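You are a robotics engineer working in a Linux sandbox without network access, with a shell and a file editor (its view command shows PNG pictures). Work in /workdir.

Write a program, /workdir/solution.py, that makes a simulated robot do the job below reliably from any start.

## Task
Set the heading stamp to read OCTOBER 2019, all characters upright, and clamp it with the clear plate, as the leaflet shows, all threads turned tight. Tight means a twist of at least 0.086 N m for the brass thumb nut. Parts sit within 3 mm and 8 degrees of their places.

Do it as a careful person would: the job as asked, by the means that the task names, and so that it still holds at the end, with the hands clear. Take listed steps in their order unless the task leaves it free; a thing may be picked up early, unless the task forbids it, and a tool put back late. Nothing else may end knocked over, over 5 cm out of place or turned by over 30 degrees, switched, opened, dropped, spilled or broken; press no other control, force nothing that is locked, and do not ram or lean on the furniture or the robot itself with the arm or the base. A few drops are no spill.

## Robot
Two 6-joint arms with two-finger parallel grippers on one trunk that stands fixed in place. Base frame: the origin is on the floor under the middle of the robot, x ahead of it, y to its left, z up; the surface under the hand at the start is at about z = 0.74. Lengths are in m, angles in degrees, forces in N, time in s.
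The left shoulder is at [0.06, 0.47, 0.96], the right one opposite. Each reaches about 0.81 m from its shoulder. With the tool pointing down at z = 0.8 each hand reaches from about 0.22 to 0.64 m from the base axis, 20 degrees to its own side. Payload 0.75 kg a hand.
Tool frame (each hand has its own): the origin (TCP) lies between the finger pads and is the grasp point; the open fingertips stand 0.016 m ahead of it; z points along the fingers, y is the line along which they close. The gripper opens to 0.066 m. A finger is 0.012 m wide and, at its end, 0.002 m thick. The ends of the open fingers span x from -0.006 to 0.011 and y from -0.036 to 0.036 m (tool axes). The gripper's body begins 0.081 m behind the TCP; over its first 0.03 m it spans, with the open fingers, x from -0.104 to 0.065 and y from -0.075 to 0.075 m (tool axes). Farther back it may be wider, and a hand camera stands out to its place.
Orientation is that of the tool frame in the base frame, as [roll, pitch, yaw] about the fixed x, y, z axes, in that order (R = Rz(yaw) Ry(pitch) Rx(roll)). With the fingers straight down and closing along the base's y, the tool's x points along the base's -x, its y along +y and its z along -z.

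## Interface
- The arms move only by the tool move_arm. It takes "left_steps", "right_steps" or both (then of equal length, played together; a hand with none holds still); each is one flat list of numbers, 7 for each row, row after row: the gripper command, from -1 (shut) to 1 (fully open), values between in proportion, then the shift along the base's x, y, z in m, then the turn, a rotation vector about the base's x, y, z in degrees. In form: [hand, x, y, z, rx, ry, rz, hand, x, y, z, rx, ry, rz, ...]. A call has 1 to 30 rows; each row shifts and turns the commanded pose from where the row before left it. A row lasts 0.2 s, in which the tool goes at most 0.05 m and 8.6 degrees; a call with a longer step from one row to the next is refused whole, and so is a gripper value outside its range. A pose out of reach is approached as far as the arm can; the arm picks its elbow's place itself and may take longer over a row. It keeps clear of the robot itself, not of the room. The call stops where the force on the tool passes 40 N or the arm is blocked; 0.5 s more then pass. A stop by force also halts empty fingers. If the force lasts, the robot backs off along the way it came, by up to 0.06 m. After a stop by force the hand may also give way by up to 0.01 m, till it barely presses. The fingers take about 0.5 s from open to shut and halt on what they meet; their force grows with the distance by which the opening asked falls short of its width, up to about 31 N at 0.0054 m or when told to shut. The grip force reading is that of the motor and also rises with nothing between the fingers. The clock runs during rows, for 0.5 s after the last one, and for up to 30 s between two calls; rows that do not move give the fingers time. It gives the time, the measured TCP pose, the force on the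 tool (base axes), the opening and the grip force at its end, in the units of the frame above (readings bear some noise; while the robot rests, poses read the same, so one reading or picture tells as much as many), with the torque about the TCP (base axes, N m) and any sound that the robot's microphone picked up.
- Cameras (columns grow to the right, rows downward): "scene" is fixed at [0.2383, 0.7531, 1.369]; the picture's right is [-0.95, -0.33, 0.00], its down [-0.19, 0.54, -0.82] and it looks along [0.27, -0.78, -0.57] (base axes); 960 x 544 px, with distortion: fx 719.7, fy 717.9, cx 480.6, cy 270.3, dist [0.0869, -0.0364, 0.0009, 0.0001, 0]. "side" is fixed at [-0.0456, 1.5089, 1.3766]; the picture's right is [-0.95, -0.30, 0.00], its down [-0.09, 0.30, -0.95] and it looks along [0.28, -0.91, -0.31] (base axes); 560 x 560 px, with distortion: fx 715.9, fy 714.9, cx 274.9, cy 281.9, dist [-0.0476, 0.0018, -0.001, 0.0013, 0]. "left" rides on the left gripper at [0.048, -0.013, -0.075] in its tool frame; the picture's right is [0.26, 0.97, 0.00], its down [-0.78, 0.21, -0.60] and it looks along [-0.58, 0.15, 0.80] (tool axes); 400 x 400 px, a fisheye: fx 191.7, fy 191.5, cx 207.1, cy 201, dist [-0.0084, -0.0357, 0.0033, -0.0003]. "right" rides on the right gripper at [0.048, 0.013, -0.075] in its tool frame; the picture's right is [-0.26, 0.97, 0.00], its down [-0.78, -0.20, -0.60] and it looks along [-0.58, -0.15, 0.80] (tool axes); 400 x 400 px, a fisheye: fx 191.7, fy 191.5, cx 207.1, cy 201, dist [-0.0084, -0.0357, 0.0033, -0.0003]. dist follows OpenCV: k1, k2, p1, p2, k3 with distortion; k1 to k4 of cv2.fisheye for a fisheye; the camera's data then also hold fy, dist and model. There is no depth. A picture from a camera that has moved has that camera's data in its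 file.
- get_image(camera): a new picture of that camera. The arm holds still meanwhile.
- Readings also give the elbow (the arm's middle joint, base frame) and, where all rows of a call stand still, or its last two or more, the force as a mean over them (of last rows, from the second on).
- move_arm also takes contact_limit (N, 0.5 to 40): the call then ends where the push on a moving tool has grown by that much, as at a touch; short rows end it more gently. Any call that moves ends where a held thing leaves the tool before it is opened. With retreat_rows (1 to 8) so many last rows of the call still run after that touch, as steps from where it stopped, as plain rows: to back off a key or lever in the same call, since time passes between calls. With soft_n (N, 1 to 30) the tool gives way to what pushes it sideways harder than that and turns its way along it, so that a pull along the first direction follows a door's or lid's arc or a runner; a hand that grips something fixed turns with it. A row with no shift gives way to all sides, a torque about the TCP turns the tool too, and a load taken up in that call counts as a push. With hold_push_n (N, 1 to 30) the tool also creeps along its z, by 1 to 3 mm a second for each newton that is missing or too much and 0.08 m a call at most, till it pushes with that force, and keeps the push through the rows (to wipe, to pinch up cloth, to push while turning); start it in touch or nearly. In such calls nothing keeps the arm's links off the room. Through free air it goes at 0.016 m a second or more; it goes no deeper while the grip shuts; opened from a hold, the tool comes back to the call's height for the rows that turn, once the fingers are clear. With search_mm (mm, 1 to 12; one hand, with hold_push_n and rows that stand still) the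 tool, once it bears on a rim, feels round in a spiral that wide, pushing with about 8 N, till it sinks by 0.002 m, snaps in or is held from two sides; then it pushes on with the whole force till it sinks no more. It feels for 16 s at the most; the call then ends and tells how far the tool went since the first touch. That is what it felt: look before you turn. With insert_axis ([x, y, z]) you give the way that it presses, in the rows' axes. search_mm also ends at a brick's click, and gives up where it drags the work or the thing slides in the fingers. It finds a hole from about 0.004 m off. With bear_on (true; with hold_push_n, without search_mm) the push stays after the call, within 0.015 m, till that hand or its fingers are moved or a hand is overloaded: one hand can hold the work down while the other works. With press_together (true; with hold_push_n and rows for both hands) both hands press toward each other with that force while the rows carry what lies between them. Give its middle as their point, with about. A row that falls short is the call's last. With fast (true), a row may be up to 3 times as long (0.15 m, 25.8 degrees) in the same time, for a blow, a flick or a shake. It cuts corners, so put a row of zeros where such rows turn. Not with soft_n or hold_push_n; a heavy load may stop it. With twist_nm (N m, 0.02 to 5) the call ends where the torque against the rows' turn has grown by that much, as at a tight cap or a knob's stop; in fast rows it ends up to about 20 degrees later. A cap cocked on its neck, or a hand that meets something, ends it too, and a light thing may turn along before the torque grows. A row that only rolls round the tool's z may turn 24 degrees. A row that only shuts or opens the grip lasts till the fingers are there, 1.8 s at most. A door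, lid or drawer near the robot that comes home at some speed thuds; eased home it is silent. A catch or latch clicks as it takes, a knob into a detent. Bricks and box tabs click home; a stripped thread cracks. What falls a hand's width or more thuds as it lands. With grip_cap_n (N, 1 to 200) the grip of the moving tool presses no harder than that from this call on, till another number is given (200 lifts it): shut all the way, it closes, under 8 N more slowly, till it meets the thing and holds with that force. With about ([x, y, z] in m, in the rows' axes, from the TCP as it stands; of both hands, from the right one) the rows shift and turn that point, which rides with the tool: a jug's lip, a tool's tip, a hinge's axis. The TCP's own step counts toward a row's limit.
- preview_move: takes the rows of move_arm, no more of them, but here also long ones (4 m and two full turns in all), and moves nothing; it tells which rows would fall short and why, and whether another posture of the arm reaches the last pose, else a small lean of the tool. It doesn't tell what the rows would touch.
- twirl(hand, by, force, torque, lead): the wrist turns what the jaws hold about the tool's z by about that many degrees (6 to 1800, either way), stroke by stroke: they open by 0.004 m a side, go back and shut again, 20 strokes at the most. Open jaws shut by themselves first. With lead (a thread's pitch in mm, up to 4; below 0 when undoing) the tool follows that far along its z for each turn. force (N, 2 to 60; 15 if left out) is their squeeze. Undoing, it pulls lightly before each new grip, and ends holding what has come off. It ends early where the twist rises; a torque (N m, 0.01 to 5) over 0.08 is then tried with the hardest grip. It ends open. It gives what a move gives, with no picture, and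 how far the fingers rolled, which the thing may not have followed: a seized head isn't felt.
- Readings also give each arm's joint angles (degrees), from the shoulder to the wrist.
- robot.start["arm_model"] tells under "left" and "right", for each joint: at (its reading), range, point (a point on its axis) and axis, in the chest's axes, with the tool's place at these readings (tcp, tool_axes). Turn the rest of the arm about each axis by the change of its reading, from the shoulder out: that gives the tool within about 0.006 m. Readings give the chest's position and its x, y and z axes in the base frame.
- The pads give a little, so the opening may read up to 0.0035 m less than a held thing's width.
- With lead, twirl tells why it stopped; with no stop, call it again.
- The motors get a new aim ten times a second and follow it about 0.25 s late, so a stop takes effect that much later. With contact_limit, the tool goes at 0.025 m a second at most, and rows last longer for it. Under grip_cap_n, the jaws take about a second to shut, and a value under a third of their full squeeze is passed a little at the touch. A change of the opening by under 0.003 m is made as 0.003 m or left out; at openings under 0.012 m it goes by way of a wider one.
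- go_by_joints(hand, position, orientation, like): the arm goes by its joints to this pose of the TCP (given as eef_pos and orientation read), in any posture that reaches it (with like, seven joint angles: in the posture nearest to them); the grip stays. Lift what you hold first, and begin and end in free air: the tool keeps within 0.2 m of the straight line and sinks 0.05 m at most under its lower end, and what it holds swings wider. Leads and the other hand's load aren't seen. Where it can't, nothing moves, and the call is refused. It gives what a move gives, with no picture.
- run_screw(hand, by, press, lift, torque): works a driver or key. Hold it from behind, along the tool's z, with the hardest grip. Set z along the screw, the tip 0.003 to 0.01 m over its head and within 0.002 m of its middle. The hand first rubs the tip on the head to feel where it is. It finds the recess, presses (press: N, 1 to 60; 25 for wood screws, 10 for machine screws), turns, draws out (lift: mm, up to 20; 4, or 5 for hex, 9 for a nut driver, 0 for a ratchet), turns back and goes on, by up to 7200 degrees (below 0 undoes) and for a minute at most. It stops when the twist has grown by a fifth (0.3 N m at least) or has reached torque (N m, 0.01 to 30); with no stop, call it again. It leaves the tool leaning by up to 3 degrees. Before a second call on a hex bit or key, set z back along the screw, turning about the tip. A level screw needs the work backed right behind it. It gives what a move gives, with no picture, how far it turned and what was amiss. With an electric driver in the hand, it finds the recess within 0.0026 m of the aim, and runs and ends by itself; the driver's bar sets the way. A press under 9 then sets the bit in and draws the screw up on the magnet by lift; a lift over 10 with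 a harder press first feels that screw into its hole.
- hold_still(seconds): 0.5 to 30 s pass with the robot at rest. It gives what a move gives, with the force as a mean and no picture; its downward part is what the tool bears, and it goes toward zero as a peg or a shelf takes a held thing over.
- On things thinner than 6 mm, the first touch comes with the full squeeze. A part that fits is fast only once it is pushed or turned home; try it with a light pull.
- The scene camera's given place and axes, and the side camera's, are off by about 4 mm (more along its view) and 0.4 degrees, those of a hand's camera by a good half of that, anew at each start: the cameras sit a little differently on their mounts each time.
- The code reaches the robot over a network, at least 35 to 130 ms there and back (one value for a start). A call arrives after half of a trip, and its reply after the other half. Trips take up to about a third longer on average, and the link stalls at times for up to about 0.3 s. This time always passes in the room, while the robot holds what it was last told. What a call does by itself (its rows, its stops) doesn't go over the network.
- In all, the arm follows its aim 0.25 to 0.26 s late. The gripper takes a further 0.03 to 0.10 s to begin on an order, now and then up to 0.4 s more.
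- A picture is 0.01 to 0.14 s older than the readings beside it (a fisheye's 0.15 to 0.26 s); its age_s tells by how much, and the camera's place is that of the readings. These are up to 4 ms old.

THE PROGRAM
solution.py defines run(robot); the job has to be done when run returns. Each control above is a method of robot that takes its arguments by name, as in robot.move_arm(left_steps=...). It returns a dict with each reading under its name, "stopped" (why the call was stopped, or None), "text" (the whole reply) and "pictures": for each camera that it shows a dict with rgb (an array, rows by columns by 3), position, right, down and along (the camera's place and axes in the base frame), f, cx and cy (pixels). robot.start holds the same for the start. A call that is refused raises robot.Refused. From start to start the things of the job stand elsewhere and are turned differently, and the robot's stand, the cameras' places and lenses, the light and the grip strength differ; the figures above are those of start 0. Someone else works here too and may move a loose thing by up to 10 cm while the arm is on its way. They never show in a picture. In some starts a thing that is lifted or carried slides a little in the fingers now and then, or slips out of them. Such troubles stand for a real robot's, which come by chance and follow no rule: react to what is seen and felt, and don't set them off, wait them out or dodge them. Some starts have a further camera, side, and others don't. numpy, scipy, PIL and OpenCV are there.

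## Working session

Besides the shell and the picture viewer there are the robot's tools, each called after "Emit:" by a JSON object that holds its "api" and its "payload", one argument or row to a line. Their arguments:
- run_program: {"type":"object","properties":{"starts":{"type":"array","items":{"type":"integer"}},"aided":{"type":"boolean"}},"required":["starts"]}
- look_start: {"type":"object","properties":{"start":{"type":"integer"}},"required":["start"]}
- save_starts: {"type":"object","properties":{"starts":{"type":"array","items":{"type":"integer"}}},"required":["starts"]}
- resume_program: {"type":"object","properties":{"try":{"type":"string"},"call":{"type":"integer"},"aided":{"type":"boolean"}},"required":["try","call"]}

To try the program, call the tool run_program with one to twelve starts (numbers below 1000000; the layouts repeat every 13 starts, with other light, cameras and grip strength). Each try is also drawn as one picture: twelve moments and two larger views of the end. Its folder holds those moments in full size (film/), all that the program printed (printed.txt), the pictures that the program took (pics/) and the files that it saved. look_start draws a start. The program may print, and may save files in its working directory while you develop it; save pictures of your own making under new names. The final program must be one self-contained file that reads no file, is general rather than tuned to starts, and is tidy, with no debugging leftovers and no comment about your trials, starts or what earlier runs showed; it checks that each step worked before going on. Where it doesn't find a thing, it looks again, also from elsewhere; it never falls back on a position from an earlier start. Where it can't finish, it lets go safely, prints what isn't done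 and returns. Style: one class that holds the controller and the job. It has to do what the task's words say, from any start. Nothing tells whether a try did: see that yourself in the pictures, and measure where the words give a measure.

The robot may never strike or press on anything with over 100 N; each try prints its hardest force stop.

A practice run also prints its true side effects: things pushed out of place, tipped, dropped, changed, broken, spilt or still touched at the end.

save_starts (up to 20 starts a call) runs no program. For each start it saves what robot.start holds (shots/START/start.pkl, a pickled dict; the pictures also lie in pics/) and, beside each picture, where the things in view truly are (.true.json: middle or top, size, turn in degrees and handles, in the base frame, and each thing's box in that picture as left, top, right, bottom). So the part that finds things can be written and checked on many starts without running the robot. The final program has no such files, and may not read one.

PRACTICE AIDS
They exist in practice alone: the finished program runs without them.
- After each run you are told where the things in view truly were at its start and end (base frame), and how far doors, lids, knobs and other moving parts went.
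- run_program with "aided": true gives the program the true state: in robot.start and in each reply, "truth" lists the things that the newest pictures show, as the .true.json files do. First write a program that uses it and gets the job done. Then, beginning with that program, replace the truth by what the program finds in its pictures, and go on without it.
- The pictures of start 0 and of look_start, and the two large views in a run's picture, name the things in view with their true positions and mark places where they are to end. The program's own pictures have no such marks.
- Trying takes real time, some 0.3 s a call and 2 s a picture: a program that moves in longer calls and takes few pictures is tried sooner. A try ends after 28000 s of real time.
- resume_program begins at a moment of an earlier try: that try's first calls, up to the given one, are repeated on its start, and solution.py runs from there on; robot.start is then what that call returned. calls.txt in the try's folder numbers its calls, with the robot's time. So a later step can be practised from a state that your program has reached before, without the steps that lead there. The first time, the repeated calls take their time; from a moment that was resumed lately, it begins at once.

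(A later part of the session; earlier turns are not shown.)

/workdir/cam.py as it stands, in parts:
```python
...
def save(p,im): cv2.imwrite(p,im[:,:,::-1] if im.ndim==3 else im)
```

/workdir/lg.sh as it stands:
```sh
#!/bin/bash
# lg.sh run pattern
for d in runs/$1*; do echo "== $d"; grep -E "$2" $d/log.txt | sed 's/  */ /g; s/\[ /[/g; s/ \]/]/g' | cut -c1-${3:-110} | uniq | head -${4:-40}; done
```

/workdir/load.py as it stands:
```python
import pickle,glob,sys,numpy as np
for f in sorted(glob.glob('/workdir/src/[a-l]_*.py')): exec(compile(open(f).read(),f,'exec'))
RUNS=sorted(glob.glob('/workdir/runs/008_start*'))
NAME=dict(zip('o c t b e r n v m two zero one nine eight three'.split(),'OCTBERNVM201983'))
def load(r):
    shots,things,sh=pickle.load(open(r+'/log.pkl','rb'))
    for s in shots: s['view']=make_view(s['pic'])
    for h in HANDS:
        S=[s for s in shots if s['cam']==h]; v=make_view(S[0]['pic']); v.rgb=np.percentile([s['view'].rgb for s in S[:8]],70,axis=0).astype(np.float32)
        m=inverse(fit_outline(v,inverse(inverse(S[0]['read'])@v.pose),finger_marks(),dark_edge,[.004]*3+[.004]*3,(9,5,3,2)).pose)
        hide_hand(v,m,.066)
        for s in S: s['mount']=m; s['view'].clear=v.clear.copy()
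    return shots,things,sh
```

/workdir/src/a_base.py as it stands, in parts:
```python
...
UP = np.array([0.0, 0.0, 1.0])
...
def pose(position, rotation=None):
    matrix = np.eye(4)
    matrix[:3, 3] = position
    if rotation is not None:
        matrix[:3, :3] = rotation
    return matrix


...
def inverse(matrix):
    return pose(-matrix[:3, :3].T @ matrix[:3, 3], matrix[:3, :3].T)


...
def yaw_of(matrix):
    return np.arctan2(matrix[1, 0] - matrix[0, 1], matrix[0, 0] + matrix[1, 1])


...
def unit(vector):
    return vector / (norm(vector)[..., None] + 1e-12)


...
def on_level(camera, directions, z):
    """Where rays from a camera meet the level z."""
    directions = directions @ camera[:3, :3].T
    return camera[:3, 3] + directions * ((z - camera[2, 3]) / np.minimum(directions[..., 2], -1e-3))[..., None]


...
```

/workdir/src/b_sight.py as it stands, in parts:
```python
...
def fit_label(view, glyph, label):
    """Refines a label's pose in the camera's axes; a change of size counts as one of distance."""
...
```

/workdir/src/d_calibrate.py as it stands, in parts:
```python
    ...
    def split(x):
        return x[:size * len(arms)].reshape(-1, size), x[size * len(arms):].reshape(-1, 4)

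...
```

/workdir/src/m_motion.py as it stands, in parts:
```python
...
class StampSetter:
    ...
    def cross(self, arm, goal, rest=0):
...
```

Emit:
{"api": "run_program", "payload": {
  "starts": [210,203,202,209,205,223]
}}

```text
start 210: the program ran to its end; ended at 1677 s after 649 calls; force stops 0; side effects: none; picture: runs/046_start210/film.png
truly, at the start (base frame, m): stamp frame middle [0.48, -0.02, 0.765], turned -90.0 degrees; letter o peg middle [0.63, 0.215, 0.756], turned -91.0 degrees; letter c peg middle [0.376, 0.037, 0.756], turned 179.0 degrees; letter t peg middle [0.369, -0.031, 0.756], turned -174.0 degrees; letter o peg middle [0.348, -0.085, 0.756], turned -102.0 degrees; letter b peg middle [0.643, 0.182, 0.756], turned 168.0 degrees; letter e peg middle [0.353, 0.09, 0.756], turned 36.0 degrees; letter r peg middle [0.559, 0.092, 0.756], turned -67.0 degrees; figure two peg middle [0.302, -0.047, 0.756], turned -175.0 degrees; figure zero peg middle [0.61, -0.241, 0.756], turned -33.0 degrees; figure one peg middle [0.561, -0.372, 0.756], turned -176.0 degrees; figure nine peg middle [0.553, -0.259, 0.756], turned 141.0 degrees; clear clamp plate middle [0.609, -0.046, 0.753], turned -69.0 degrees; brass thumb nut middle [0.365, -0.267, 0.747], turned -121.0 degrees; brass thumb nut middle [0.565, -0.181, 0.747], turned 94.0 degrees; figure eight peg middle [0.501, -0.193, 0.764], turned -90.0 degrees
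truly, at the end (base frame, m): stamp frame middle [0.475, -0.016, 0.765], turned -87.0 degrees; letter o peg middle [0.492, -0.015, 0.758], turned -88.0 degrees; letter c peg middle [0.491, 0.026, 0.758], turned -87.0 degrees; letter t peg middle [0.492, 0.006, 0.758], turned -88.0 degrees; letter o peg middle [0.489, 0.047, 0.758], turned -87.0 degrees; letter b peg middle [0.494, -0.035, 0.758], turned -87.0 degrees; letter e peg middle [0.494, -0.056, 0.758], turned -87.0 degrees; letter r peg middle [0.496, -0.076, 0.758], turned -88.0 degrees; figure two peg middle [0.455, 0.015, 0.758], turned -87.0 degrees; figure zero peg middle [0.456, -0.006, 0.758], turned -87.0 degrees; figure one peg middle [0.457, -0.027, 0.758], turned -87.0 degrees; figure nine peg middle [0.459, -0.047, 0.758], turned -88.0 degrees; clear clamp plate middle [0.475, -0.016, 0.788], turned 93.0 degrees; brass thumb nut middle [0.479, -0.101, 0.788], turned -6.0 degrees; brass thumb nut middle [0.471, 0.069, 0.788], turned -8.0 degrees; figure three peg middle [0.501, -0.277, 0.764], turned -180.0 degrees

start 203: the program ran to its end; ended at 1534 s after 583 calls; force stops 0; side effects: none; picture: runs/046_start203/film.png
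truly, at the start (base frame, m): stamp frame middle [0.435, -0.097, 0.765], turned -8.0 degrees; letter o peg middle [0.473, 0.251, 0.756], turned -129.0 degrees; letter c peg middle [0.326, 0.133, 0.756], turned 6.0 degrees; letter t peg middle [0.513, 0.215, 0.756], turned 150.0 degrees; letter o peg middle [0.604, 0.13, 0.756], turned 35.0 degrees; letter b peg middle [0.426, 0.069, 0.756], turned -120.0 degrees; letter e peg middle [0.343, -0.009, 0.756], turned -155.0 degrees; letter r peg middle [0.653, -0.044, 0.756], turned -11.0 degrees; figure two peg middle [0.625, -0.284, 0.756], turned 86.0 degrees; figure zero peg middle [0.385, -0.341, 0.756], turned -146.0 degrees; figure one peg middle [0.642, -0.413, 0.756], turned -151.0 degrees; figure nine peg middle [0.491, -0.178, 0.756], turned -77.0 degrees; clear clamp plate middle [0.593, -0.153, 0.753], turned -90.0 degrees; brass thumb nut middle [0.458, -0.456, 0.747], turned -81.0 degrees; brass thumb nut middle [0.555, -0.356, 0.747], turned 171.0 degrees; figure eight peg middle [0.501, -0.293, 0.764], turned -90.0 degrees
truly, at the end (base frame, m): stamp frame middle [0.435, -0.095, 0.765], turned -12.0 degrees; letter o peg middle [0.439, -0.077, 0.758], turned -12.0 degrees; letter c peg middle [0.399, -0.069, 0.758], turned -12.0 degrees; letter t peg middle [0.419, -0.073, 0.758], turned -12.0 degrees; letter o peg middle [0.379, -0.064, 0.758], turned -12.0 degrees; letter b peg middle [0.458, -0.082, 0.758], turned -12.0 degrees; letter e peg middle [0.479, -0.085, 0.758], turned -12.0 degrees; letter r peg middle [0.499, -0.09, 0.758], turned -12.0 degrees; figure two peg middle [0.401, -0.106, 0.758], turned -12.0 degrees; figure zero peg middle [0.421, -0.11, 0.758], turned -12.0 degrees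; figure one peg middle [0.441, -0.114, 0.758], turned -12.0 degrees; figure nine peg middle [0.461, -0.118, 0.758], turned -12.0 degrees; clear clamp plate middle [0.434, -0.094, 0.788], turned -12.0 degrees; brass thumb nut middle [0.518, -0.112, 0.788], turned 28.0 degrees; brass thumb nut middle [0.352, -0.077, 0.788], turned 84.0 degrees; figure three peg middle [0.501, -0.377, 0.764], turned 180.0 degrees

start 202: the program ran to its end; ended at 1610 s after 643 calls; force stops 0; side effects: none; picture: runs/046_start202/film.png
truly, at the start (base frame, m): stamp frame middle [0.505, -0.109, 0.765], turned -92.0 degrees; letter o peg middle [0.672, -0.074, 0.756], turned 75.0 degrees; letter c peg middle [0.397, -0.128, 0.756], turned -133.0 degrees; letter t peg middle [0.677, -0.168, 0.756], turned 61.0 degrees; letter o peg middle [0.359, 0.279, 0.756], turned -86.0 degrees; letter b peg middle [0.423, -0.084, 0.756], turned 54.0 degrees; letter e peg middle [0.388, 0.103, 0.756], turned -93.0 degrees; letter r peg middle [0.397, 0.003, 0.756], turned -174.0 degrees; figure two peg middle [0.326, -0.146, 0.756], turned -60.0 degrees; figure zero peg middle [0.413, -0.223, 0.756], turned 66.0 degrees; figure one peg middle [0.572, -0.362, 0.756], turned -46.0 degrees; figure nine peg middle [0.545, -0.495, 0.756], turned -97.0 degrees; clear clamp plate middle [0.595, -0.12, 0.753], turned -90.0 degrees; brass thumb nut middle [0.631, -0.302, 0.747], turned -10.0 degrees; brass thumb nut middle [0.619, -0.45, 0.747], turned -70.0 degrees; letter m peg middle [0.478, 0.053, 0.764], turned -90.0 degrees
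truly, at the end (base frame, m): stamp frame middle [0.467, -0.139, 0.765], turned -68.0 degrees; letter o peg middle [0.461, -0.075, 0.758], turned -68.0 degrees; letter c peg middle [0.469, -0.094, 0.758], turned -68.0 degrees; letter t peg middle [0.477, -0.114, 0.758], turned -68.0 degrees; letter o peg middle [0.484, -0.132, 0.758], turned -68.0 degrees; letter b peg middle [0.492, -0.152, 0.758], turned -68.0 degrees; letter e peg middle [0.5, -0.17, 0.758], turned -68.0 degrees; letter r peg middle [0.507, -0.189, 0.758], turned -68.0 degrees; figure two peg middle [0.44, -0.118, 0.759], turned -68.0 degrees; figure zero peg middle [0.447, -0.136, 0.758], turned -68.0 degrees; figure one peg middle [0.455, -0.156, 0.758], turned -68.0 degrees; figure nine peg middle [0.463, -0.175, 0.758], turned -68.0 degrees; clear clamp plate middle [0.468, -0.14, 0.788], turned -67.0 degrees; brass thumb nut middle [0.435, -0.061, 0.788], turned 83.0 degrees; brass thumb nut middle [0.499, -0.218, 0.788], turned 11.0 degrees; figure three peg middle [0.501, -0.377, 0.764], turned -180.0 degrees

start 209: the program ran to its end; ended at 1745 s after 698 calls; force stops 0; side effects: none; picture: runs/046_start209/film.png
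truly, at the start (base frame, m): stamp frame middle [0.519, -0.137, 0.765], turned 6.0 degrees; letter o peg middle [0.382, -0.176, 0.756], turned 18.0 degrees; letter c peg middle [0.418, -0.004, 0.756], turned -104.0 degrees; letter t peg middle [0.488, -0.065, 0.756], turned -84.0 degrees; letter o peg middle [0.622, 0.04, 0.756], turned -2.0 degrees; letter b peg middle [0.363, -0.111, 0.756], turned -149.0 degrees; letter e peg middle [0.653, -0.123, 0.756], turned 41.0 degrees; letter r peg middle [0.631, 0.088, 0.756], turned -130.0 degrees; figure two peg middle [0.603, -0.392, 0.756], turned -31.0 degrees; figure zero peg middle [0.323, -0.392, 0.756], turned 148.0 degrees; figure one peg middle [0.535, -0.343, 0.756], turned -141.0 degrees; figure nine peg middle [0.294, -0.343, 0.748], turned 19.0 degrees; clear clamp plate middle [0.314, 0.108, 0.753], turned 97.0 degrees; brass thumb nut middle [0.536, -0.265, 0.747], turned -47.0 degrees; brass thumb nut middle [0.556, -0.452, 0.747], turned -44.0 degrees; figure eight peg middle [0.412, -0.255, 0.764], turned -104.0 degrees
truly, at the end (base frame, m): stamp frame middle [0.488, -0.141, 0.765], turned -40.0 degrees; letter o peg middle [0.452, -0.088, 0.758], turned -40.0 degrees; letter c peg middle [0.468, -0.102, 0.758], turned -40.0 degrees; letter t peg middle [0.483, -0.114, 0.758], turned -40.0 degrees; letter o peg middle [0.499, -0.128, 0.758], turned -40.0 degrees; letter b peg middle [0.514, -0.141, 0.758], turned -40.0 degrees; letter e peg middle [0.531, -0.153, 0.758], turned -40.0 degrees; letter r peg middle [0.546, -0.167, 0.758], turned -40.0 degrees; figure two peg middle [0.453, -0.136, 0.758], turned -40.0 degrees; figure zero peg middle [0.468, -0.149, 0.758], turned -40.0 degrees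; figure one peg middle [0.484, -0.162, 0.758], turned -40.0 degrees; figure nine peg middle [0.5, -0.175, 0.758], turned -40.0 degrees; clear clamp plate middle [0.488, -0.141, 0.788], turned 140.0 degrees; brass thumb nut middle [0.422, -0.087, 0.788], turned 33.0 degrees; brass thumb nut middle [0.553, -0.196, 0.788], turned 119.0 degrees; figure three peg middle [0.392, -0.336, 0.764], turned 166.0 degrees

start 205: the program ran to its end; ended at 1641 s after 608 calls; force stops 0; side effects: none; picture: runs/046_start205/film.png
truly, at the start (base frame, m): stamp frame middle [0.494, -0.018, 0.765], turned -88.0 degrees; letter o peg middle [0.641, -0.051, 0.756], turned -2.0 degrees; letter c peg middle [0.325, -0.034, 0.756], turned -148.0 degrees; letter t peg middle [0.456, 0.358, 0.756], turned -74.0 degrees; letter o peg middle [0.406, -0.11, 0.756], turned -164.0 degrees; letter b peg middle [0.314, 0.115, 0.756], turned 72.0 degrees; letter e peg middle [0.61, 0.254, 0.756], turned 43.0 degrees; letter r peg middle [0.516, 0.335, 0.756], turned 102.0 degrees; figure two peg middle [0.617, -0.234, 0.756], turned 58.0 degrees; figure zero peg middle [0.352, -0.117, 0.756], turned 146.0 degrees; figure one peg middle [0.556, -0.14, 0.756], turned -89.0 degrees; figure nine peg middle [0.578, -0.207, 0.756], turned -40.0 degrees; clear clamp plate middle [0.637, 0.092, 0.753], turned -90.0 degrees; brass thumb nut middle [0.597, -0.335, 0.747], turned -67.0 degrees; brass thumb nut middle [0.417, -0.02, 0.747], turned 107.0 degrees; figure eight peg middle [0.501, -0.193, 0.764], turned -90.0 degrees
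truly, at the end (base frame, m): stamp frame middle [0.45, -0.018, 0.765], turned -57.0 degrees; letter o peg middle [0.465, -0.008, 0.758], turned -57.0 degrees; letter c peg middle [0.443, 0.027, 0.758], turned -57.0 degrees; letter t peg middle [0.454, 0.009, 0.758], turned -57.0 degrees; letter o peg middle [0.431, 0.043, 0.758], turned -57.0 degrees; letter b peg middle [0.476, -0.025, 0.758], turned -57.0 degrees; letter e peg middle [0.487, -0.043, 0.758], turned -57.0 degrees; letter r peg middle [0.498, -0.06, 0.758], turned -59.0 degrees; figure two peg middle [0.418, -0.001, 0.758], turned -58.0 degrees; figure zero peg middle [0.429, -0.019, 0.758], turned -57.0 degrees; figure one peg middle [0.44, -0.036, 0.758], turned -57.0 degrees; figure nine peg middle [0.451, -0.053, 0.758], turned -58.0 degrees; clear clamp plate middle [0.45, -0.017, 0.788], turned -57.0 degrees; brass thumb nut middle [0.496, -0.089, 0.788], turned 46.0 degrees; brass thumb nut middle [0.404, 0.054, 0.788], turned 4.0 degrees; figure three peg middle [0.501, -0.277, 0.764], turned 180.0 degrees

start 223: the program ran to its end; ended at 1812 s after 717 calls; force stops 0; side effects: none; picture: runs/046_start223/film.png
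truly, at the start (base frame, m): stamp frame middle [0.48, -0.02, 0.765], turned -90.0 degrees; letter o peg middle [0.63, 0.215, 0.756], turned -91.0 degrees; letter c peg middle [0.376, 0.037, 0.756], turned 179.0 degrees; letter t peg middle [0.369, -0.031, 0.756], turned -174.0 degrees; letter o peg middle [0.348, -0.085, 0.756], turned -102.0 degrees; letter b peg middle [0.643, 0.181, 0.756], turned 167.0 degrees; letter e peg middle [0.353, 0.09, 0.756], turned 36.0 degrees; letter r peg middle [0.559, 0.092, 0.756], turned -68.0 degrees; figure two peg middle [0.302, -0.047, 0.756], turned -175.0 degrees; figure zero peg middle [0.61, -0.241, 0.756], turned -33.0 degrees; figure one peg middle [0.561, -0.372, 0.756], turned -176.0 degrees; figure nine peg middle [0.553, -0.259, 0.756], turned 141.0 degrees; clear clamp plate middle [0.609, -0.046, 0.753], turned -69.0 degrees; brass thumb nut middle [0.365, -0.267, 0.747], turned -121.0 degrees; brass thumb nut middle [0.565, -0.181, 0.747], turned 94.0 degrees; figure eight peg middle [0.501, -0.193, 0.764], turned -90.0 degrees
truly, at the end (base frame, m): stamp frame middle [0.473, -0.011, 0.765], turned -86.0 degrees; letter o peg middle [0.491, -0.009, 0.758], turned -86.0 degrees; letter c peg middle [0.488, 0.032, 0.758], turned -86.0 degrees; letter t peg middle [0.489, 0.012, 0.758], turned -86.0 degrees; letter o peg middle [0.487, 0.052, 0.758], turned -86.0 degrees; letter b peg middle [0.492, -0.03, 0.758], turned -86.0 degrees; letter e peg middle [0.494, -0.05, 0.758], turned -86.0 degrees; letter r peg middle [0.495, -0.071, 0.758], turned -86.0 degrees; figure two peg middle [0.453, 0.019, 0.758], turned -86.0 degrees; figure zero peg middle [0.454, -0.001, 0.758], turned -86.0 degrees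; figure one peg middle [0.456, -0.022, 0.758], turned -86.0 degrees; figure nine peg middle [0.458, -0.042, 0.758], turned -86.0 degrees; clear clamp plate middle [0.474, -0.011, 0.788], turned -86.0 degrees; brass thumb nut middle [0.479, -0.095, 0.788], turned -38.0 degrees; brass thumb nut middle [0.467, 0.074, 0.788], turned 96.0 degrees; figure three peg middle [0.501, -0.277, 0.764], turned 180.0 degrees
```

```bash
cd /workdir; ./lg.sh 046 "Setback|Done|Not done|Trace|text" 170 30; ./lg.sh 046_start210 "peck|search|took" 120 60
```

```text
== runs/046_start202
[127] text move_arm ['the right tool went since the first touch: [0.0, 0.0002, -0.0003]']
[144] text move_arm ['the right tool went since the first touch: [-0.002, -0.0009, 0.0]']
[170] text move_arm ['the right tool went since the first touch: [0.0005, 0.0003, -0.0002]']
[200] text move_arm ['the right tool went since the first touch: [0.0, 0.0, -0.0119]']
[229] text move_arm ['the right tool went since the first touch: [0.0003, 0.0003, -0.0003]']
[244] text move_arm ['the right tool went since the first touch: [0.0004, 0.0002, -0.0001]']
[278] text move_arm ['the right tool went since the first touch: [0.0007, 0.0002, -0.0006]']
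[298] text move_arm ['the right tool went since the first touch: [0.0002, -0.0001, -0.0002]']
[313] text move_arm ['the right tool went since the first touch: [-0.0005, 0.0004, -0.0122]']
[328] text move_arm ['the right tool went since the first touch: [0.0001, 0.0002, -0.0003]']
[343] text move_arm ['the right tool went since the first touch: [-0.0007, -0.0016, -0.0124]']
[358] text move_arm ['the right tool went since the first touch: [-0.0007, 0.0, -0.0121]']
[395] text move_arm ['the right tool went since the first touch: [-0.0025, -0.0033, -0.0122]']
[557] text move_arm ['stopped in row 27 (right hand): the torque grew by the amount asked; the commanded pose is now the measured one']
[567] text move_arm ['stopped in row 4 (right hand): the torque grew by the amount asked; the commanded pose is now the measured one']
[577] text move_arm ['stopped in row 4 (right hand): the torque grew by the amount asked; the commanded pose is now the measured one']
[587] text move_arm ['stopped in row 3 (right hand): the torque grew by the amount asked; the commanded pose is now the measured one']
[597] text move_arm ['stopped in row 5 (right hand): the torque grew by the amount asked; the commanded pose is now the measured one']
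[607] text move_arm ['stopped in row 5 (right hand): the torque grew by the amount asked; the commanded pose is now the measured one']
[617] text move_arm ['stopped in row 5 (right hand): the torque grew by the amount asked; the commanded pose is now the measured one']
[627] text move_arm ['stopped in row 2 (right hand): the torque grew by the amount asked; the commanded pose is now the measured one']
[637] text move_arm ['stopped in row 3 (right hand): the torque grew by the amount asked; the commanded pose is now the measured one']
[643] Done.
== runs/046_start203
[93] text move_arm ['the right tool went since the first touch: [0.0004, 0.0001, -0.0003]']
[124] text move_arm ['the right tool went since the first touch: [0.0003, 0.0001, -0.0003]']
[155] text move_arm ['the right tool went since the first touch: [0.0002, 0.0004, -0.0002]']
[184] text move_arm ['the right tool went since the first touch: [0.0001, 0.0002, -0.0119]']
[213] text move_arm ['the right tool went since the first touch: [-0.0008, -0.0005, -0.012]']
[228] text move_arm ['the right tool went since the first touch: [0.0002, 0.0001, -0.0003]']
[259] text move_arm ['the right tool went since the first touch: [0.0008, 0.0008, -0.0005]']
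[274] text move_arm ['the right tool went since the first touch: [0.0003, 0.0002, -0.0005]']
[289] text move_arm ['the right tool went since the first touch: [0.0001, 0.0002, -0.0003]']
[301] Setback: things have moved around the peg
[311] text move_arm ['the right tool went since the first touch: [-0.0002, -0.0009, -0.0127]']
[326] text move_arm ['the right tool went since the first touch: [0.0004, 0.0002, -0.0002]']
[519] text move_arm ['stopped in row 27 (right hand): the torque grew by the amount asked; the commanded pose is now the measured one']
[534] text move_arm ['stopped in row 9 (right hand): the torque grew by the amount asked; the commanded pose is now the measured one']
[547] text move_arm ['stopped in row 4 (right hand): the torque grew by the amount asked; the commanded pose is now the measured one']
[557] text move_arm ['stopped in row 5 (right hand): the torque grew by the amount asked; the commanded pose is now the measured one']
[567] text move_arm ['stopped in row 5 (right hand): the torque grew by the amount asked; the commanded pose is now the measured one']
[577] text move_arm ['stopped in row 4 (right hand): the torque grew by the amount asked; the commanded pose is now the measured one']
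[583] Done.
== runs/046_start205
[114] text move_arm ['the left tool went since the first touch: [-0.0003, 0.0002, -0.0008]']
[129] text move_arm ['the left tool went since the first touch: [0.0001, -0.0004, -0.0009]']
[144] text move_arm ['the left tool went since the first touch: [-0.0002, 0.0002, -0.0139]']
[177] text move_arm ['the left tool went since the first touch: [-0.0007, 0.0005, -0.0012]']
[178] text move_arm ["left hand out of reach, approached as far as the arm can: row 1 (row 1: the arm can't take that pose from this posture; short by 0.0 m and 3.0 degre
[192] text move_arm ['the left tool went since the first touch: [-0.0002, 0.0004, -0.0003]']
[193] text move_arm ["left hand out of reach, approached as far as the arm can: row 1 (row 1: the arm can't take that pose from this posture; short by 0.0 m and 3.0 degre
[212] text move_arm ['the left tool went since the first touch: [-0.0012, 0.0018, -0.0014]']
[234] text move_arm ['the left tool went since the first touch: [0.0007, -0.0003, -0.0028]']
[235] text move_arm ["left hand out of reach, approached as far as the arm can: row 1 (row 1: the arm can't take that pose from this posture; short by 0.0 m and 3.0 degre
[268] text move_arm ['the right tool went since the first touch: [-0.0001, -0.0001, -0.012]']
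[284] text move_arm ['the right tool went since the first touch: [-0.0013, -0.0012, -0.0136]']
[299] text move_arm ['the right tool went since the first touch: [-0.0007, -0.0018, -0.0123]']
[314] text move_arm ['the right tool went since the first touch: [-0.0003, -0.0006, -0.0123]']
[330] Setback: the plate isn't where it was
[526] text move_arm ['stopped in row 29 (right hand): the torque grew by the amount asked; the commanded pose is now the measured one']
[537] text move_arm ['stopped in row 9 (left hand): the torque grew by the amount asked; the commanded pose is now the measured one']
[549] text move_arm ['stopped in row 3 (right hand): the torque grew by the amount asked; the commanded pose is now the measured one']
[569] text move_arm ['stopped in row 4 (left hand): the torque grew by the amount asked; the commanded pose is now the measured one']
[581] text move_arm ['stopped in row 3 (right hand): the torque grew by the amount asked; the commanded pose is now the measured one']
[592] text move_arm ['stopped in row 5 (left hand): the torque grew by the amount asked; the commanded pose is now the measured one']
[602] text move_arm ['stopped in row 3 (left hand): the torque grew by the amount asked; the commanded pose is now the measured one']
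[608] Done.
== runs/046_start209
[110] text move_arm ['the right tool went since the first touch: [0.0002, 0.0002, -0.0008]']
[128] text move_arm ['the right tool went since the first touch: [-0.0002, -0.0014, -0.0119]']
[147] text move_arm ['the right tool went since the first touch: [0.0004, 0.0, -0.0008]']
[176] Setback: things have moved around the peg
[189] text move_arm ['the right tool went since the first touch: [0.0001, 0.0, -0.0121]']
[204] text move_arm ['the right tool went since the first touch: [0.0002, 0.0, -0.001]']
[233] text move_arm ['the right tool went since the first touch: [-0.0026, 0.0, -0.0134]']
[264] text move_arm ['the right tool went since the first touch: [-0.002, -0.0013, -0.0136]']
[279] text move_arm ['the right tool went since the first touch: [0.0003, 0.0001, -0.0005]']
[294] text move_arm ['the right tool went since the first touch: [-0.0006, -0.0014, -0.0123]']
[309] text move_arm ['the right tool went since the first touch: [0.0003, -0.0001, -0.0008]']
[340] Setback: the peg isn't where it was
[383] text move_arm ['the right tool went since the first touch: [-0.0019, -0.0005, -0.0131]']
[401] text move_arm ['stopped in row 12 (left hand): the held thing left the tool; the commanded pose is now the measured one']
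[401] Setback: the left arm has stopped: stopped in row 12 (left hand): the held thing left the tool; the commanded pose is now the measured one
[417] text move_arm ['the right tool went since the first touch: [0.0002, 0.0038, -0.0085]']
[424] text move_arm ['the right tool went since the first touch: [-0.0005, -0.0009, -0.0012]']
[431] text move_arm ['the right tool went since the first touch: [-0.0012, -0.0005, -0.0015]']
[438] text move_arm ['the right tool went since the first touch: [-0.0002, 0.0002, 0.0001]']
[445] text move_arm ['the right tool went since the first touch: [-0.0001, -0.0001, 0.0001]']
[452] text move_arm ['the right tool went since the first touch: [0.0015, -0.0001, 0.0]']
[452] Setback: the plate won't go onto the studs
[634] text move_arm ['stopped in row 22 (right hand): the torque grew by the amount asked; the commanded pose is now the measured one']
[644] text move_arm ['stopped in row 24 (right hand): the torque grew by the amount asked; the commanded pose is now the measured one']
[654] text move_arm ['stopped in row 5 (right hand): the torque grew by the amount asked; the commanded pose is now the measured one']
[664] text move_arm ['stopped in row 4 (right hand): the torque grew by the amount asked; the commanded pose is now the measured one']
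[674] text move_arm ['stopped in row 3 (right hand): the torque grew by the amount asked; the commanded pose is now the measured one']
[692] text move_arm ['stopped in row 4 (right hand): the torque grew by the amount asked; the commanded pose is now the measured one']
[698] Done.
== runs/046_start210
[89] text move_arm ['the left tool went since the first touch: [0.0012, -0.0006, -0.0003]']
[96] text move_arm ['the left tool went since the first touch: [-0.0021, 0.0028, -0.016]']
[111] text move_arm ['the left tool went since the first touch: [-0.0016, -0.0003, -0.013]']
[128] text move_arm ['the right tool went since the first touch: [-0.0002, -0.0001, -0.0007]']
[147] text move_arm ['the left tool went since the first touch: [-0.0014, 0.0015, -0.0107]']
[183] text move_arm ['the right tool went since the first touch: [0.0003, 0.0004, -0.0005]']
[212] text move_arm ['the right tool went since the first touch: [-0.0008, -0.002, -0.0127]']
[242] text move_arm ['the right tool went since the first touch: [0.0004, 0.0004, -0.0004]']
[260] text move_arm ['the left tool went since the first touch: [-0.001, -0.0003, -0.0129]']
[289] text move_arm ['the left tool went since the first touch: [0.0001, -0.0006, -0.0008]']
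[307] text move_arm ['the right tool went since the first touch: [-0.0001, -0.0028, -0.0135]']
[323] text move_arm ['the right tool went since the first touch: [0.0003, 0.0003, -0.0002]']
[536] text move_arm ['stopped in row 23 (right hand): the torque grew by the amount asked; the commanded pose is now the measured one']
[549] text move_arm ['stopped in row 7 (left hand): the torque grew by the amount asked; the commanded pose is now the measured one']
[560] text move_arm ['stopped in row 3 (right hand): the torque grew by the amount asked; the commanded pose is now the measured one']
[593] text move_arm ['stopped in row 4 (left hand): the torque grew by the amount asked; the commanded pose is now the measured one']
[604] text move_arm ['stopped in row 4 (right hand): the torque grew by the amount asked; the commanded pose is now the measured one']
[623] text move_arm ['stopped in row 5 (left hand): the torque grew by the amount asked; the commanded pose is now the measured one']
[633] text move_arm ['stopped in row 6 (left hand): the torque grew by the amount asked; the commanded pose is now the measured one']
[643] text move_arm ['stopped in row 3 (left hand): the torque grew by the amount asked; the commanded pose is now the measured one']
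[649] Done.
== runs/046_start223
[86] text move_arm ['the left tool went since the first touch: [0.0015, -0.0007, -0.0004]']
[93] text move_arm ['the left tool went since the first touch: [-0.0007, 0.0003, -0.0006]']
[93] Setback: the peg won't go into its pocket
[113] text move_arm ['the left tool went since the first touch: [-0.0015, 0.0008, -0.0124]']
[128] text move_arm ['the left tool went since the first touch: [-0.0012, 0.0027, -0.0003]']
[157] text move_arm ['the left tool went since the first touch: [-0.0013, 0.0009, -0.0125]']
[193] text move_arm ['the left tool went since the first touch: [0.001, -0.0001, -0.0028]']
[200] text move_arm ['the left tool went since the first touch: [-0.0015, -0.0006, -0.0101]']
[234] text move_arm ['the left tool went since the first touch: [-0.0021, 0.0011, -0.0134]']
[250] text move_arm ['the left tool went since the first touch: [-0.001, 0.001, -0.0011]']
[283] text move_arm ['the right tool went since the first touch: [0.0013, -0.0007, -0.0156]']
[312] text move_arm ['the right tool went since the first touch: [-0.0013, -0.0018, -0.013]']
[343] text move_arm ['the right tool went since the first touch: [-0.0018, -0.0017, -0.0122]']
[359] text move_arm ['the left tool went since the first touch: [-0.0008, 0.0006, -0.0119]']
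[390] text move_arm ['the left tool went since the first touch: [-0.0019, -0.0001, -0.014]']
[406] text move_arm ['the right tool went since the first touch: [0.0001, -0.0047, -0.0172]']
[422] text move_arm ['the right tool went since the first touch: [0.0002, 0.0003, -0.0005]']
[646] text move_arm ['stopped in row 27 (right hand): the torque grew by the amount asked; the commanded pose is now the measured one']
[657] text move_arm ['stopped in row 8 (left hand): the torque grew by the amount asked; the commanded pose is now the measured one']
[668] text move_arm ['stopped in row 3 (right hand): the torque grew by the amount asked; the commanded pose is now the measured one']
[679] text move_arm ['stopped in row 3 (left hand): the torque grew by the amount asked; the commanded pose is now the measured one']
[690] text move_arm ['stopped in row 3 (right hand): the torque grew by the amount asked; the commanded pose is now the measured one']
[701] text move_arm ['stopped in row 6 (left hand): the torque grew by the amount asked; the commanded pose is now the measured one']
[711] text move_arm ['stopped in row 3 (left hand): the torque grew by the amount asked; the commanded pose is now the measured one']
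[717] Done.
== runs/046_start210
[84] took left peg O width 0.0148 lean 16 room 0.019
[88] peck 0 17 [2.7 3. 20.8] [-4.2, 1.9, 13.1]
[89] search [3.1 3.7 20.4] 
[95] peck 0 17 [0.7 1.1 20.2] [-2.8, 2.8, 14.2]
[96] search [-1.6 -1.5 4.] it sank and bears again, or is
[106] took left peg C width 0.0148 lean 16 room 0.028
[110] peck 1 16 [-0.2 1.1 15.3] [-3.7, 3.6, 8.6]
[111] search [0.6 -0.3 2.2] it sank and bears again, or is
[123] took right peg T width 0.0152 lean 28 room 0.03
[127] peck 2 28 [0.8 -0.4 9.5] [-3.7, -4.4, 3.5]
[128] search [-1. 0. 0.8] 
[142] took left peg O width 0.0148 lean 36 room 0.019
[146] peck 3 36 [1.2 0.2 12.] [-13.9, 11.6, 6.5]
[147] search [0.8 -0.9 1.4] it sank and bears again, or is
[167] took left peg B width 0.0148 lean 25 room 0.028
[178] took right peg B width 0.0148 lean 16 room 0.027
[182] peck 4 16 [1.1 -0.3 8.4] [-3.3, -3.7, 3.9]
[183] search [-0.4 0.9 1.1] 
[196] took left peg E width 0.0148 lean 0 room 0.03
[207] took right peg E width 0.0148 lean 12 room 0.03
[211] peck 5 12 [-0.3 0.6 15.1] [1.7, 0.8, 10.0]
[212] search [1.2 -0.1 2.2] it sank and bears again, or i
[226] took left peg R width 0.0148 lean 15 room 0.001
[237] took right peg R width 0.0148 lean 0 room 0.028
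[241] peck 6 0 [-0.7 0. 10.6] [2.0, 1.0, 4.4]
[242] search [-1.7 1.2 1.5] 
[253] took left peg 2 width 0.0148 lean 8 room 0.03
[259] peck 7 8 [-0.5 0.8 16.4] [-7.2, 7.8, 10.2]
[260] search [-0. 0.3 3.2] it sank and bears again, or is
[273] took right peg 0 width 0.0148 lean 10 room 0.026
[284] took left peg 0 width 0.0148 lean 12 room 0.03
[288] peck 8 12 [0.9 0.1 11.8] [0.6, -0.8, 3.8]
[289] search [2.4 0.7 1.3] 
[302] took right peg 1 width 0.0148 lean 8 room 0.03
[306] peck 9 8 [-1.5 -0.7 14.3] [4.2, 3.1, 6.4]
[307] search [1. -0.3 0.6] it sank and bears again, or i
[317] took right peg 9 width 0.0148 lean 0 room 0.013
[322] peck 10 0 [0.7 -0.2 9.9] [-4.1, -4.7, 3.2]
[323] search [-0.8 1.2 0.8] 
[338] took right plate None width 0.0144 lean 35 room 0.013
[349] took right plate None width 0.0148 lean 16 room 0.03
[353] plate peck 17 [[-86.3, -1.5, 41.6], [83.7, -1.0, 42.1]] [-3.9, -3.4, 2.1]
[364] took right nut None width 0.0176 lean 5 room 0.02
[376] took left nut None width 0.018 lean 0 room 0.017
[381] nut peck [0.3 -0.6 -2.2] [1.3, -1.7, 7.1]
[461] took right nut None width 0.0176 lean 0 room 0.03
[465] nut peck [-1. -0.4 -4.3] [0.9, 0.1, 4.6]
```

```bash
cd /workdir && grep -vE "text|sync" runs/046_start223/log.txt | sed 's/  */ /g; s/\[ /[/g; s/ \]/]/g' | cut -c1-100 | head -52; python3 - <<'P'
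import pickle,builtins
exec(open('/workdir/load.py').read()); builtins.Thing=Thing
for r in ('210','223'):
    L=pickle.load(open(f'/workdir/runs/046_start{r}/log.pkl','rb')); print([(e['call'],e['hand'][0],e['glyph']) for e in L if e['held']][:12])
P
```

```text
[0] looking over the table 0.0
[62] frame [0. 0.] 0.0
[62] drawing the empty frame nearer 86.0
[66] frame [0.2 0.3] 0.05
[67] descended [-1.7 1.3 -4.4]
[70] descended [-1.6 1.1 2.]
[71] slide left 0 [-0.015 0.004 0.] 5 0.0053 0.583
[72] slid [-0.016 0.008 -0.003] [19.1, -17.8, -7.2] 0.0053 None
[72] frame [-5. -5.] 7.17
[76] frame [-1.3 -2.1] -3.05
[76] setting peg 1, O 142.3
[80] descended [0.5 -0.4 -0.1]
[81] took left peg O width 0.015 lean 16 room 0.019
[84] frame [0.5 -0.1] 0.11
[85] peck 0 17 [3.1 2.7 20.4] [-1.2, 0.1, 12.9]
[86] search [4. 3.9 20.] 
[91] frame [-0.1 0.1] -0.02
[92] peck 0 17 [2.4 1.9 20.1] [-1.2, 1.4, 13.1]
[93] search [2.7 1.7 19.4] 
[93] Setback: the peg won't go into its pocket
[99] set down [0.42 0.12] [1.4 0.8 1.5]
[107] descended [0.8 -0.2 0.8]
[108] took left peg O width 0.015 lean 8 room 0.021
[111] frame [-0. -0.1] 0.02
[112] peck 0 8 [-0.7 0.9 14.9] [1.0, -1.7, 9.1]
[113] search [-1.1 -0.3 2.6] it sank and bears again, or is
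[116] setting peg 2, C 254.9
[122] descended [0.4 0.2 1.1]
[123] took left peg C width 0.015 lean 12 room 0.027
[126] frame [-0.2 0.1] 0.11
[127] peck 1 12 [-0.5 -0.2 8.9] [-2.9, 2.2, 3.5]
[128] search [-1.3 0.4 4.6] 
[141] descended [1.4 -0.9 2.4]
[142] took left peg O width 0.015 lean 5 room 0.001
[145] set down [0.28 0.06] [0.4 -0.8 -0.4]
[151] descended [-0.5 0.2 1.3]
[152] took left peg O width 0.015 lean 8 room 0.03
[155] frame [-1.4 -1.4] 0.77
[156] peck 0 8 [-0.6 1.4 15.6] [5.9, -7.3, 13.7]
[157] search [-1.2 0.3 3.1] it sank and bears again, or is
[160] setting peg 3, T 366.4
[173] descended [-0.5 0.6 -0.4]
[174] took right peg T width 0.015 lean 0 room 0.03
[178] set down [0.4 -0.02] [1.1 1.7 -0.1]
[187] descended [-1.1 0.7 0.4]
[188] took left peg T width 0.015 lean 20 room 0.03
[191] frame [-0.6 0.7] 0.14
[192] peck 2 21 [-0.3 1.2 18.5] [-12.9, 12.8, 14.1]
[193] search [0.4 1.8 15.5] it sank and bears again, or is
[198] frame [-0.5 0.3] 0.14
[199] peck 2 21 [0.4 0.2 15.2] [-0.2, 1.8, 10.2]
[200] search [1.1 -1.4 5.2] it sank and bears again, or is
[(87, 'l', 'O'), (94, 'l', 'O'), (109, 'l', 'C'), (126, 'r', 'T'), (145, 'l', 'O'), (181, 'r', 'B'), (210, 'r', 'E'), (240, 'r', 'R'), (258, 'l', '2'), (287, 'l', '0'), (305, 'r', '1'), (321, 'r', '9')]
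[(84, 'l', 'O'), (91, 'l', 'O'), (111, 'l', 'O'), (126, 'l', 'C'), (155, 'l', 'O'), (191, 'l', 'T'), (198, 'l', 'T'), (232, 'l', 'O'), (248, 'l', 'O'), (281, 'r', 'B'), (310, 'r', 'E'), (341, 'r', 'R')]
```

```bash
cd /workdir && python3 show.py 046_start223 84,111,191 3 "(130,110,274,260)"; cat > t36.py <<'P'
import pickle,builtins,re,sys
exec(open('/workdir/load.py').read()); builtins.Thing=Thing
rows=[]
for r in sorted(glob.glob('runs/%s_start*'%sys.argv[1])):
    L=pickle.load(open(r+'/log.pkl','rb')); txt=open(r+'/log.txt').read()
    for e in L:
        if e['held']!='peg' or not e['glyph'] or e['glyph']=='?': continue
        v=SimpleNamespace(**vars(e['view'])); v.rgb=np.float32(v.rgb)
        guess=inverse(e['grip']@e['mount'])
        f=fit_label(v,e['glyph'],guess); f=fit_label(v,e['glyph'],f.pose)
        d=(inverse(guess)@f.pose)
        cam=e['tool']@e['mount']; fr=[t for t in e['things'] if t[0]=='frame'][0][2]
        lvl=on_level(cam,f.pose[:3,3],(cam@guess)[2,3])-(cam@guess)[:3,3]
        m=re.search(r'\[%d\]\s+peck (\d+) (\d+) \[(.*?)\].*?search \[(.*?)\]'%(e['call']+1),txt,re.S)
        if not m: continue
        pk,se=[np.array(m.group(k).split(),float) for k in (3,4)]
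        ax=inverse(fr)[:3,:3]@(e['tool'][:3,0]*[1,1,0]); ax=unit(ax); ay=np.cross(UP,ax)
        g=lambda a:np.round([a@ax,a@ay,a[2]],1)
        rows.append(np.r_[g(inverse(fr)[:3,:3]@cam[:3,:3]@(f.pose-guess)[:3,3]*1e3),g(inverse(fr)[:3,:3]@lvl*1e3)[:2],g(pk),g(se),np.degrees(yaw_of(d)),f.score,int(m.group(2))])
        if len(sys.argv)>2: print(r[-3:],e['call'],e['hand'][0],e['glyph'],*np.round(rows[-1],1))
rows=np.array(rows); np.save('/tmp/rows.npy',rows); print(np.round(rows.mean(0),2),np.round(rows.std(0),2),sep='\n')
P
python3 t36.py 046 v
```

```text
202 125 r O -0.4 0.2 0.1 -0.4 0.2 0.1 -0.5 13.8 -0.7 0.4 1.3 -2.2 0.8 1.0
202 142 r C -0.4 0.2 -0.6 -0.1 0.1 -0.5 0.5 9.1 -1.5 0.2 1.6 0.7 0.8 0.0
202 168 r C -1.7 0.3 -1.9 -0.6 -0.0 0.0 -0.4 11.4 -0.1 0.8 1.7 0.3 0.9 0.0
202 198 r T -1.8 0.6 -2.9 -0.1 0.1 -0.3 0.4 13.6 -0.7 0.6 1.6 0.7 0.9 0.0
202 227 r O -0.5 0.2 -1.1 0.1 0.0 -0.1 0.6 11.9 0.3 -0.9 1.4 -0.1 0.9 0.0
202 242 r B -1.0 0.1 -1.1 -0.3 -0.1 -0.3 -0.0 10.7 -0.1 -1.1 1.9 0.5 0.9 0.0
202 276 r E -0.1 0.2 -5.7 2.9 -0.7 -0.1 0.5 10.4 -0.2 -1.1 6.0 -0.4 0.9 0.0
202 296 r R -1.0 0.1 -1.1 -0.3 -0.1 -0.3 0.1 10.1 -0.3 -1.2 1.7 0.1 0.9 0.0
202 311 r 2 -0.2 -0.2 0.8 -0.7 -0.1 0.3 0.6 14.0 -0.4 0.6 1.7 -0.6 0.9 0.0
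202 326 r 0 -1.4 0.4 -1.8 -0.4 0.1 0.2 -0.0 8.0 0.6 -0.8 1.2 -0.6 0.8 0.0
202 341 r 1 -2.1 0.5 -2.4 -0.6 0.1 0.7 -0.2 14.3 -0.4 0.6 1.8 -0.3 0.8 0.0
202 356 r 9 -0.9 0.2 -1.7 0.1 -0.1 0.4 0.4 13.8 0.1 0.2 1.8 1.9 0.9 0.0
203 91 r O 2.1 -0.3 3.2 0.2 0.2 0.2 0.1 12.0 -0.7 -0.9 1.5 1.1 0.8 0.0
203 122 r C 1.7 -0.3 3.5 -0.4 0.3 0.3 -0.4 7.8 -0.2 -0.9 1.2 -2.1 0.7 0.0
203 153 r T 6.2 -1.1 10.6 -0.0 0.7 -0.1 0.0 8.1 -0.9 -0.9 1.3 1.7 0.6 0.0
203 182 r O 0.4 0.2 0.7 -0.0 0.3 -0.7 -0.7 13.5 -0.6 -0.8 1.7 0.6 0.9 0.0
203 211 r B -0.2 0.3 -0.7 0.2 0.1 -1.8 -1.0 13.5 -1.1 -0.7 1.6 0.9 0.9 0.0
203 226 r E 3.2 -0.7 5.7 -0.1 0.2 -0.1 -0.4 10.5 0.7 0.8 2.3 1.5 0.7 0.0
203 257 r R 1.1 0.0 2.1 -0.1 0.4 0.8 0.8 12.2 -0.1 -0.9 1.1 -0.1 0.8 0.0
203 272 r 2 0.9 -0.2 1.3 0.2 -0.0 0.8 -0.5 8.4 0.1 -1.0 2.6 1.9 0.8 0.0
203 287 r 0 10.2 1.7 15.7 1.6 5.3 0.2 -0.6 11.8 0.8 0.8 1.8 4.9 0.2 1.0
203 309 r 1 13.2 0.4 18.2 3.0 4.5 0.0 -1.2 15.8 0.2 0.0 3.3 7.2 0.2 0.0
203 324 r 9 2.2 -0.5 3.4 0.1 0.1 0.8 1.2 10.2 -0.5 -0.3 1.7 -1.9 0.8 0.0
205 112 l O -0.7 -0.4 -0.8 -0.2 -0.3 0.6 -0.2 9.7 -0.8 0.2 0.8 -0.5 0.9 0.0
205 127 l C -0.6 -0.3 -0.5 -0.3 -0.2 -0.7 -0.7 11.7 -1.7 -0.5 0.3 0.1 0.8 4.0
205 142 l T -1.3 -0.1 -1.3 -0.3 0.1 -0.8 0.2 15.7 -0.8 0.3 1.7 -0.0 0.9 8.0
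205 175 l O -0.8 -0.4 -2.0 1.2 0.0 0.2 0.3 10.4 -1.6 0.5 1.5 0.8 0.8 16.0
205 190 l B -1.4 -0.3 -1.2 0.0 -0.0 0.1 0.0 9.3 -1.5 -0.1 1.2 1.6 0.6 20.0
205 210 l E -2.4 -0.3 -0.7 -1.2 -0.1 1.2 -0.2 8.6 2.6 0.1 0.3 1.9 0.6 28.0
205 232 l R -2.3 -0.4 -1.5 0.4 0.0 -0.2 -0.2 11.8 -2.7 -0.6 -0.6 -0.1 0.6 32.0
205 266 r 2 -1.3 0.3 -2.2 0.0 -0.1 0.3 -0.5 14.0 0.4 -0.8 1.8 0.2 0.9 0.0
205 282 r 0 -2.3 0.5 -3.1 -0.4 -0.1 0.9 -2.1 15.3 0.6 -0.5 1.6 1.3 0.9 1.0
205 297 r 1 -2.8 0.4 -1.9 -1.2 0.0 -0.0 0.9 13.9 0.8 -0.1 1.5 0.1 0.8 8.0
205 312 r 9 -0.3 0.1 -0.4 -0.1 0.1 -0.5 0.9 13.6 -0.2 0.5 1.3 3.2 0.8 0.0
209 108 r O -0.8 0.3 -0.8 -0.3 0.2 -0.3 -0.5 11.0 -0.2 -1.4 1.3 0.2 0.7 0.0
209 126 r C -0.8 0.4 -0.5 -0.5 0.3 -1.0 1.4 13.4 -0.5 0.1 1.4 1.2 0.6 4.0
209 145 r T 3.4 -0.8 5.3 -0.4 0.0 -0.4 -0.4 9.5 0.0 0.7 0.9 0.5 0.6 4.0
209 187 r O -0.6 0.3 -0.6 -0.2 0.2 0.2 0.3 13.6 0.5 0.6 1.2 3.2 0.8 0.0
209 202 r B -0.3 0.3 0.5 -0.6 0.4 -0.3 0.0 9.7 0.4 0.9 -0.3 -0.2 0.7 0.0
209 231 r E -2.1 -0.2 0.5 -2.6 -0.1 0.2 -2.1 14.7 2.2 -0.7 1.3 -0.7 0.9 12.0
209 262 r R 0.5 0.1 1.3 -0.3 0.2 0.5 2.5 16.2 -0.2 0.2 0.2 -0.1 0.7 0.0
209 277 r 2 -2.2 0.3 -4.1 0.3 -0.3 0.6 -0.3 9.6 0.5 -0.8 3.3 -0.7 0.6 0.0
209 292 r 0 -0.8 0.2 -0.8 -0.4 0.1 -0.1 0.9 14.3 -0.0 -0.3 2.0 0.6 0.8 0.0
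209 307 r 1 18.5 -1.3 27.7 3.8 4.0 0.3 -0.8 10.3 1.4 0.1 2.6 1.8 0.1 0.0
209 381 r 9 -0.6 0.1 -0.2 -0.5 0.1 -1.1 -1.6 14.0 -0.2 -0.2 0.8 -0.5 0.7 0.0
210 87 l O -4.9 -0.6 -3.7 -1.1 0.3 -2.7 -3.0 20.8 -3.1 -3.7 20.4 -1.6 0.9 17.0
210 94 l O -4.9 -0.6 -3.3 -1.6 0.2 -0.7 -1.1 20.2 1.6 1.5 4.0 -1.8 0.9 17.0
210 109 l C -2.6 -0.5 -2.1 -0.5 -0.1 0.2 -1.1 15.3 -0.6 0.3 2.2 -0.4 0.9 16.0
210 126 r T -1.2 0.0 -0.8 0.2 -0.2 0.8 -0.4 9.5 -1.0 0.0 0.8 -0.4 1.0 28.0
210 145 l O 0.7 -0.0 2.1 -4.5 -1.0 -1.2 -0.2 12.0 -0.8 0.9 1.4 -0.2 0.6 36.0
210 181 r B -1.5 0.2 -1.9 0.4 -0.2 1.1 -0.3 8.4 -0.4 0.9 1.1 -0.3 0.9 16.0
210 210 r E -2.6 0.3 -2.6 -0.3 -0.2 -0.3 0.6 15.1 1.2 -0.1 2.2 1.4 0.8 12.0
210 240 r R -1.2 0.2 -2.2 -0.0 -0.1 0.7 -0.0 10.6 1.7 -1.2 1.5 0.2 1.0 0.0
210 258 l 2 -2.4 -0.5 -3.8 0.5 0.3 0.5 -0.8 16.4 0.0 -0.3 3.2 -0.5 0.9 8.0
210 287 l 0 -2.4 -0.5 -2.3 -0.4 0.1 -0.9 -0.1 11.8 -2.4 -0.7 1.3 0.1 0.9 12.0
210 305 r 1 8.4 6.7 10.9 -0.1 10.1 -1.5 -0.7 14.3 1.0 -0.3 0.6 21.2 0.2 8.0
210 321 r 9 -0.8 0.3 -1.6 0.1 0.0 -0.7 0.2 9.9 0.8 -1.2 0.8 0.3 0.9 0.0
223 84 l O -4.7 -0.5 -3.8 -0.7 0.3 -3.1 -2.7 20.4 -4.0 -3.9 20.0 -1.4 0.9 17.0
223 91 l O -3.8 -0.4 -2.5 -1.0 0.1 -2.4 -1.9 20.1 -2.7 -1.7 19.4 0.9 0.9 17.0
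223 111 l O -1.6 -0.4 -1.1 -0.7 -0.2 0.7 -0.9 14.9 1.1 0.3 2.6 -0.3 0.9 8.0
223 126 l C -2.6 -0.5 -5.1 1.9 0.4 0.5 0.2 8.9 1.3 -0.4 4.6 -0.6 1.0 12.0
223 155 l O -1.6 0.2 -2.2 0.2 0.6 0.6 -1.4 15.6 1.2 -0.3 3.1 -0.6 0.9 8.0
223 191 l T -5.2 -0.6 -3.0 -1.5 -0.0 0.3 -1.2 18.5 -0.4 -1.8 15.5 0.0 0.9 21.0
223 198 l T -3.1 -0.2 -0.7 -2.1 -0.1 -0.4 -0.2 15.2 -1.1 1.4 5.2 0.5 0.9 21.0
223 232 l O -1.9 -0.4 -2.0 -0.3 -0.1 0.1 -1.9 15.7 0.8 0.2 2.3 0.8 0.9 8.0
223 248 l O 12.5 3.5 6.5 -3.5 1.6 0.4 0.2 12.3 -0.9 0.8 -0.9 58.1 -0.1 37.0
223 281 r B -1.6 0.2 -1.5 -0.1 -0.1 -1.2 2.1 17.9 -0.7 3.6 2.2 -0.2 0.9 16.0
223 310 r E -1.6 -0.0 -1.0 -0.7 -0.2 -0.8 1.5 15.0 0.7 -0.1 1.8 -1.3 0.8 12.0
223 341 r R 0.8 -0.2 1.4 -0.3 0.1 0.5 1.0 14.4 1.9 -0.8 1.9 1.0 0.8 8.0
223 357 l 2 -2.3 -0.4 -4.0 0.4 0.2 0.4 -0.7 15.6 0.9 0.2 3.5 0.5 0.9 5.0
223 388 l 0 -3.8 -0.4 -3.0 -1.0 0.2 -0.4 -1.6 15.7 -0.4 0.3 1.8 0.1 0.9 12.0
223 404 r 1 23.2 -3.9 27.3 4.2 0.7 -3.1 -0.2 17.1 1.3 -0.3 0.2 0.1 0.0 9.0
223 420 r 9 -0.6 0.3 -1.2 0.1 0.1 -0.5 -0.3 9.8 0.3 -1.3 0.7 -0.2 0.9 0.0
[ 0.19  0.03  0.68 -0.16  0.4  -0.18 -0.24 12.97 -0.13 -0.22  2.65  1.44
  0.77  7.12]
[4.84 1.09 6.09 1.26 1.49 0.89 0.98 3.16 1.19 1.04 4.08 7.25 0.23 9.47]
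```

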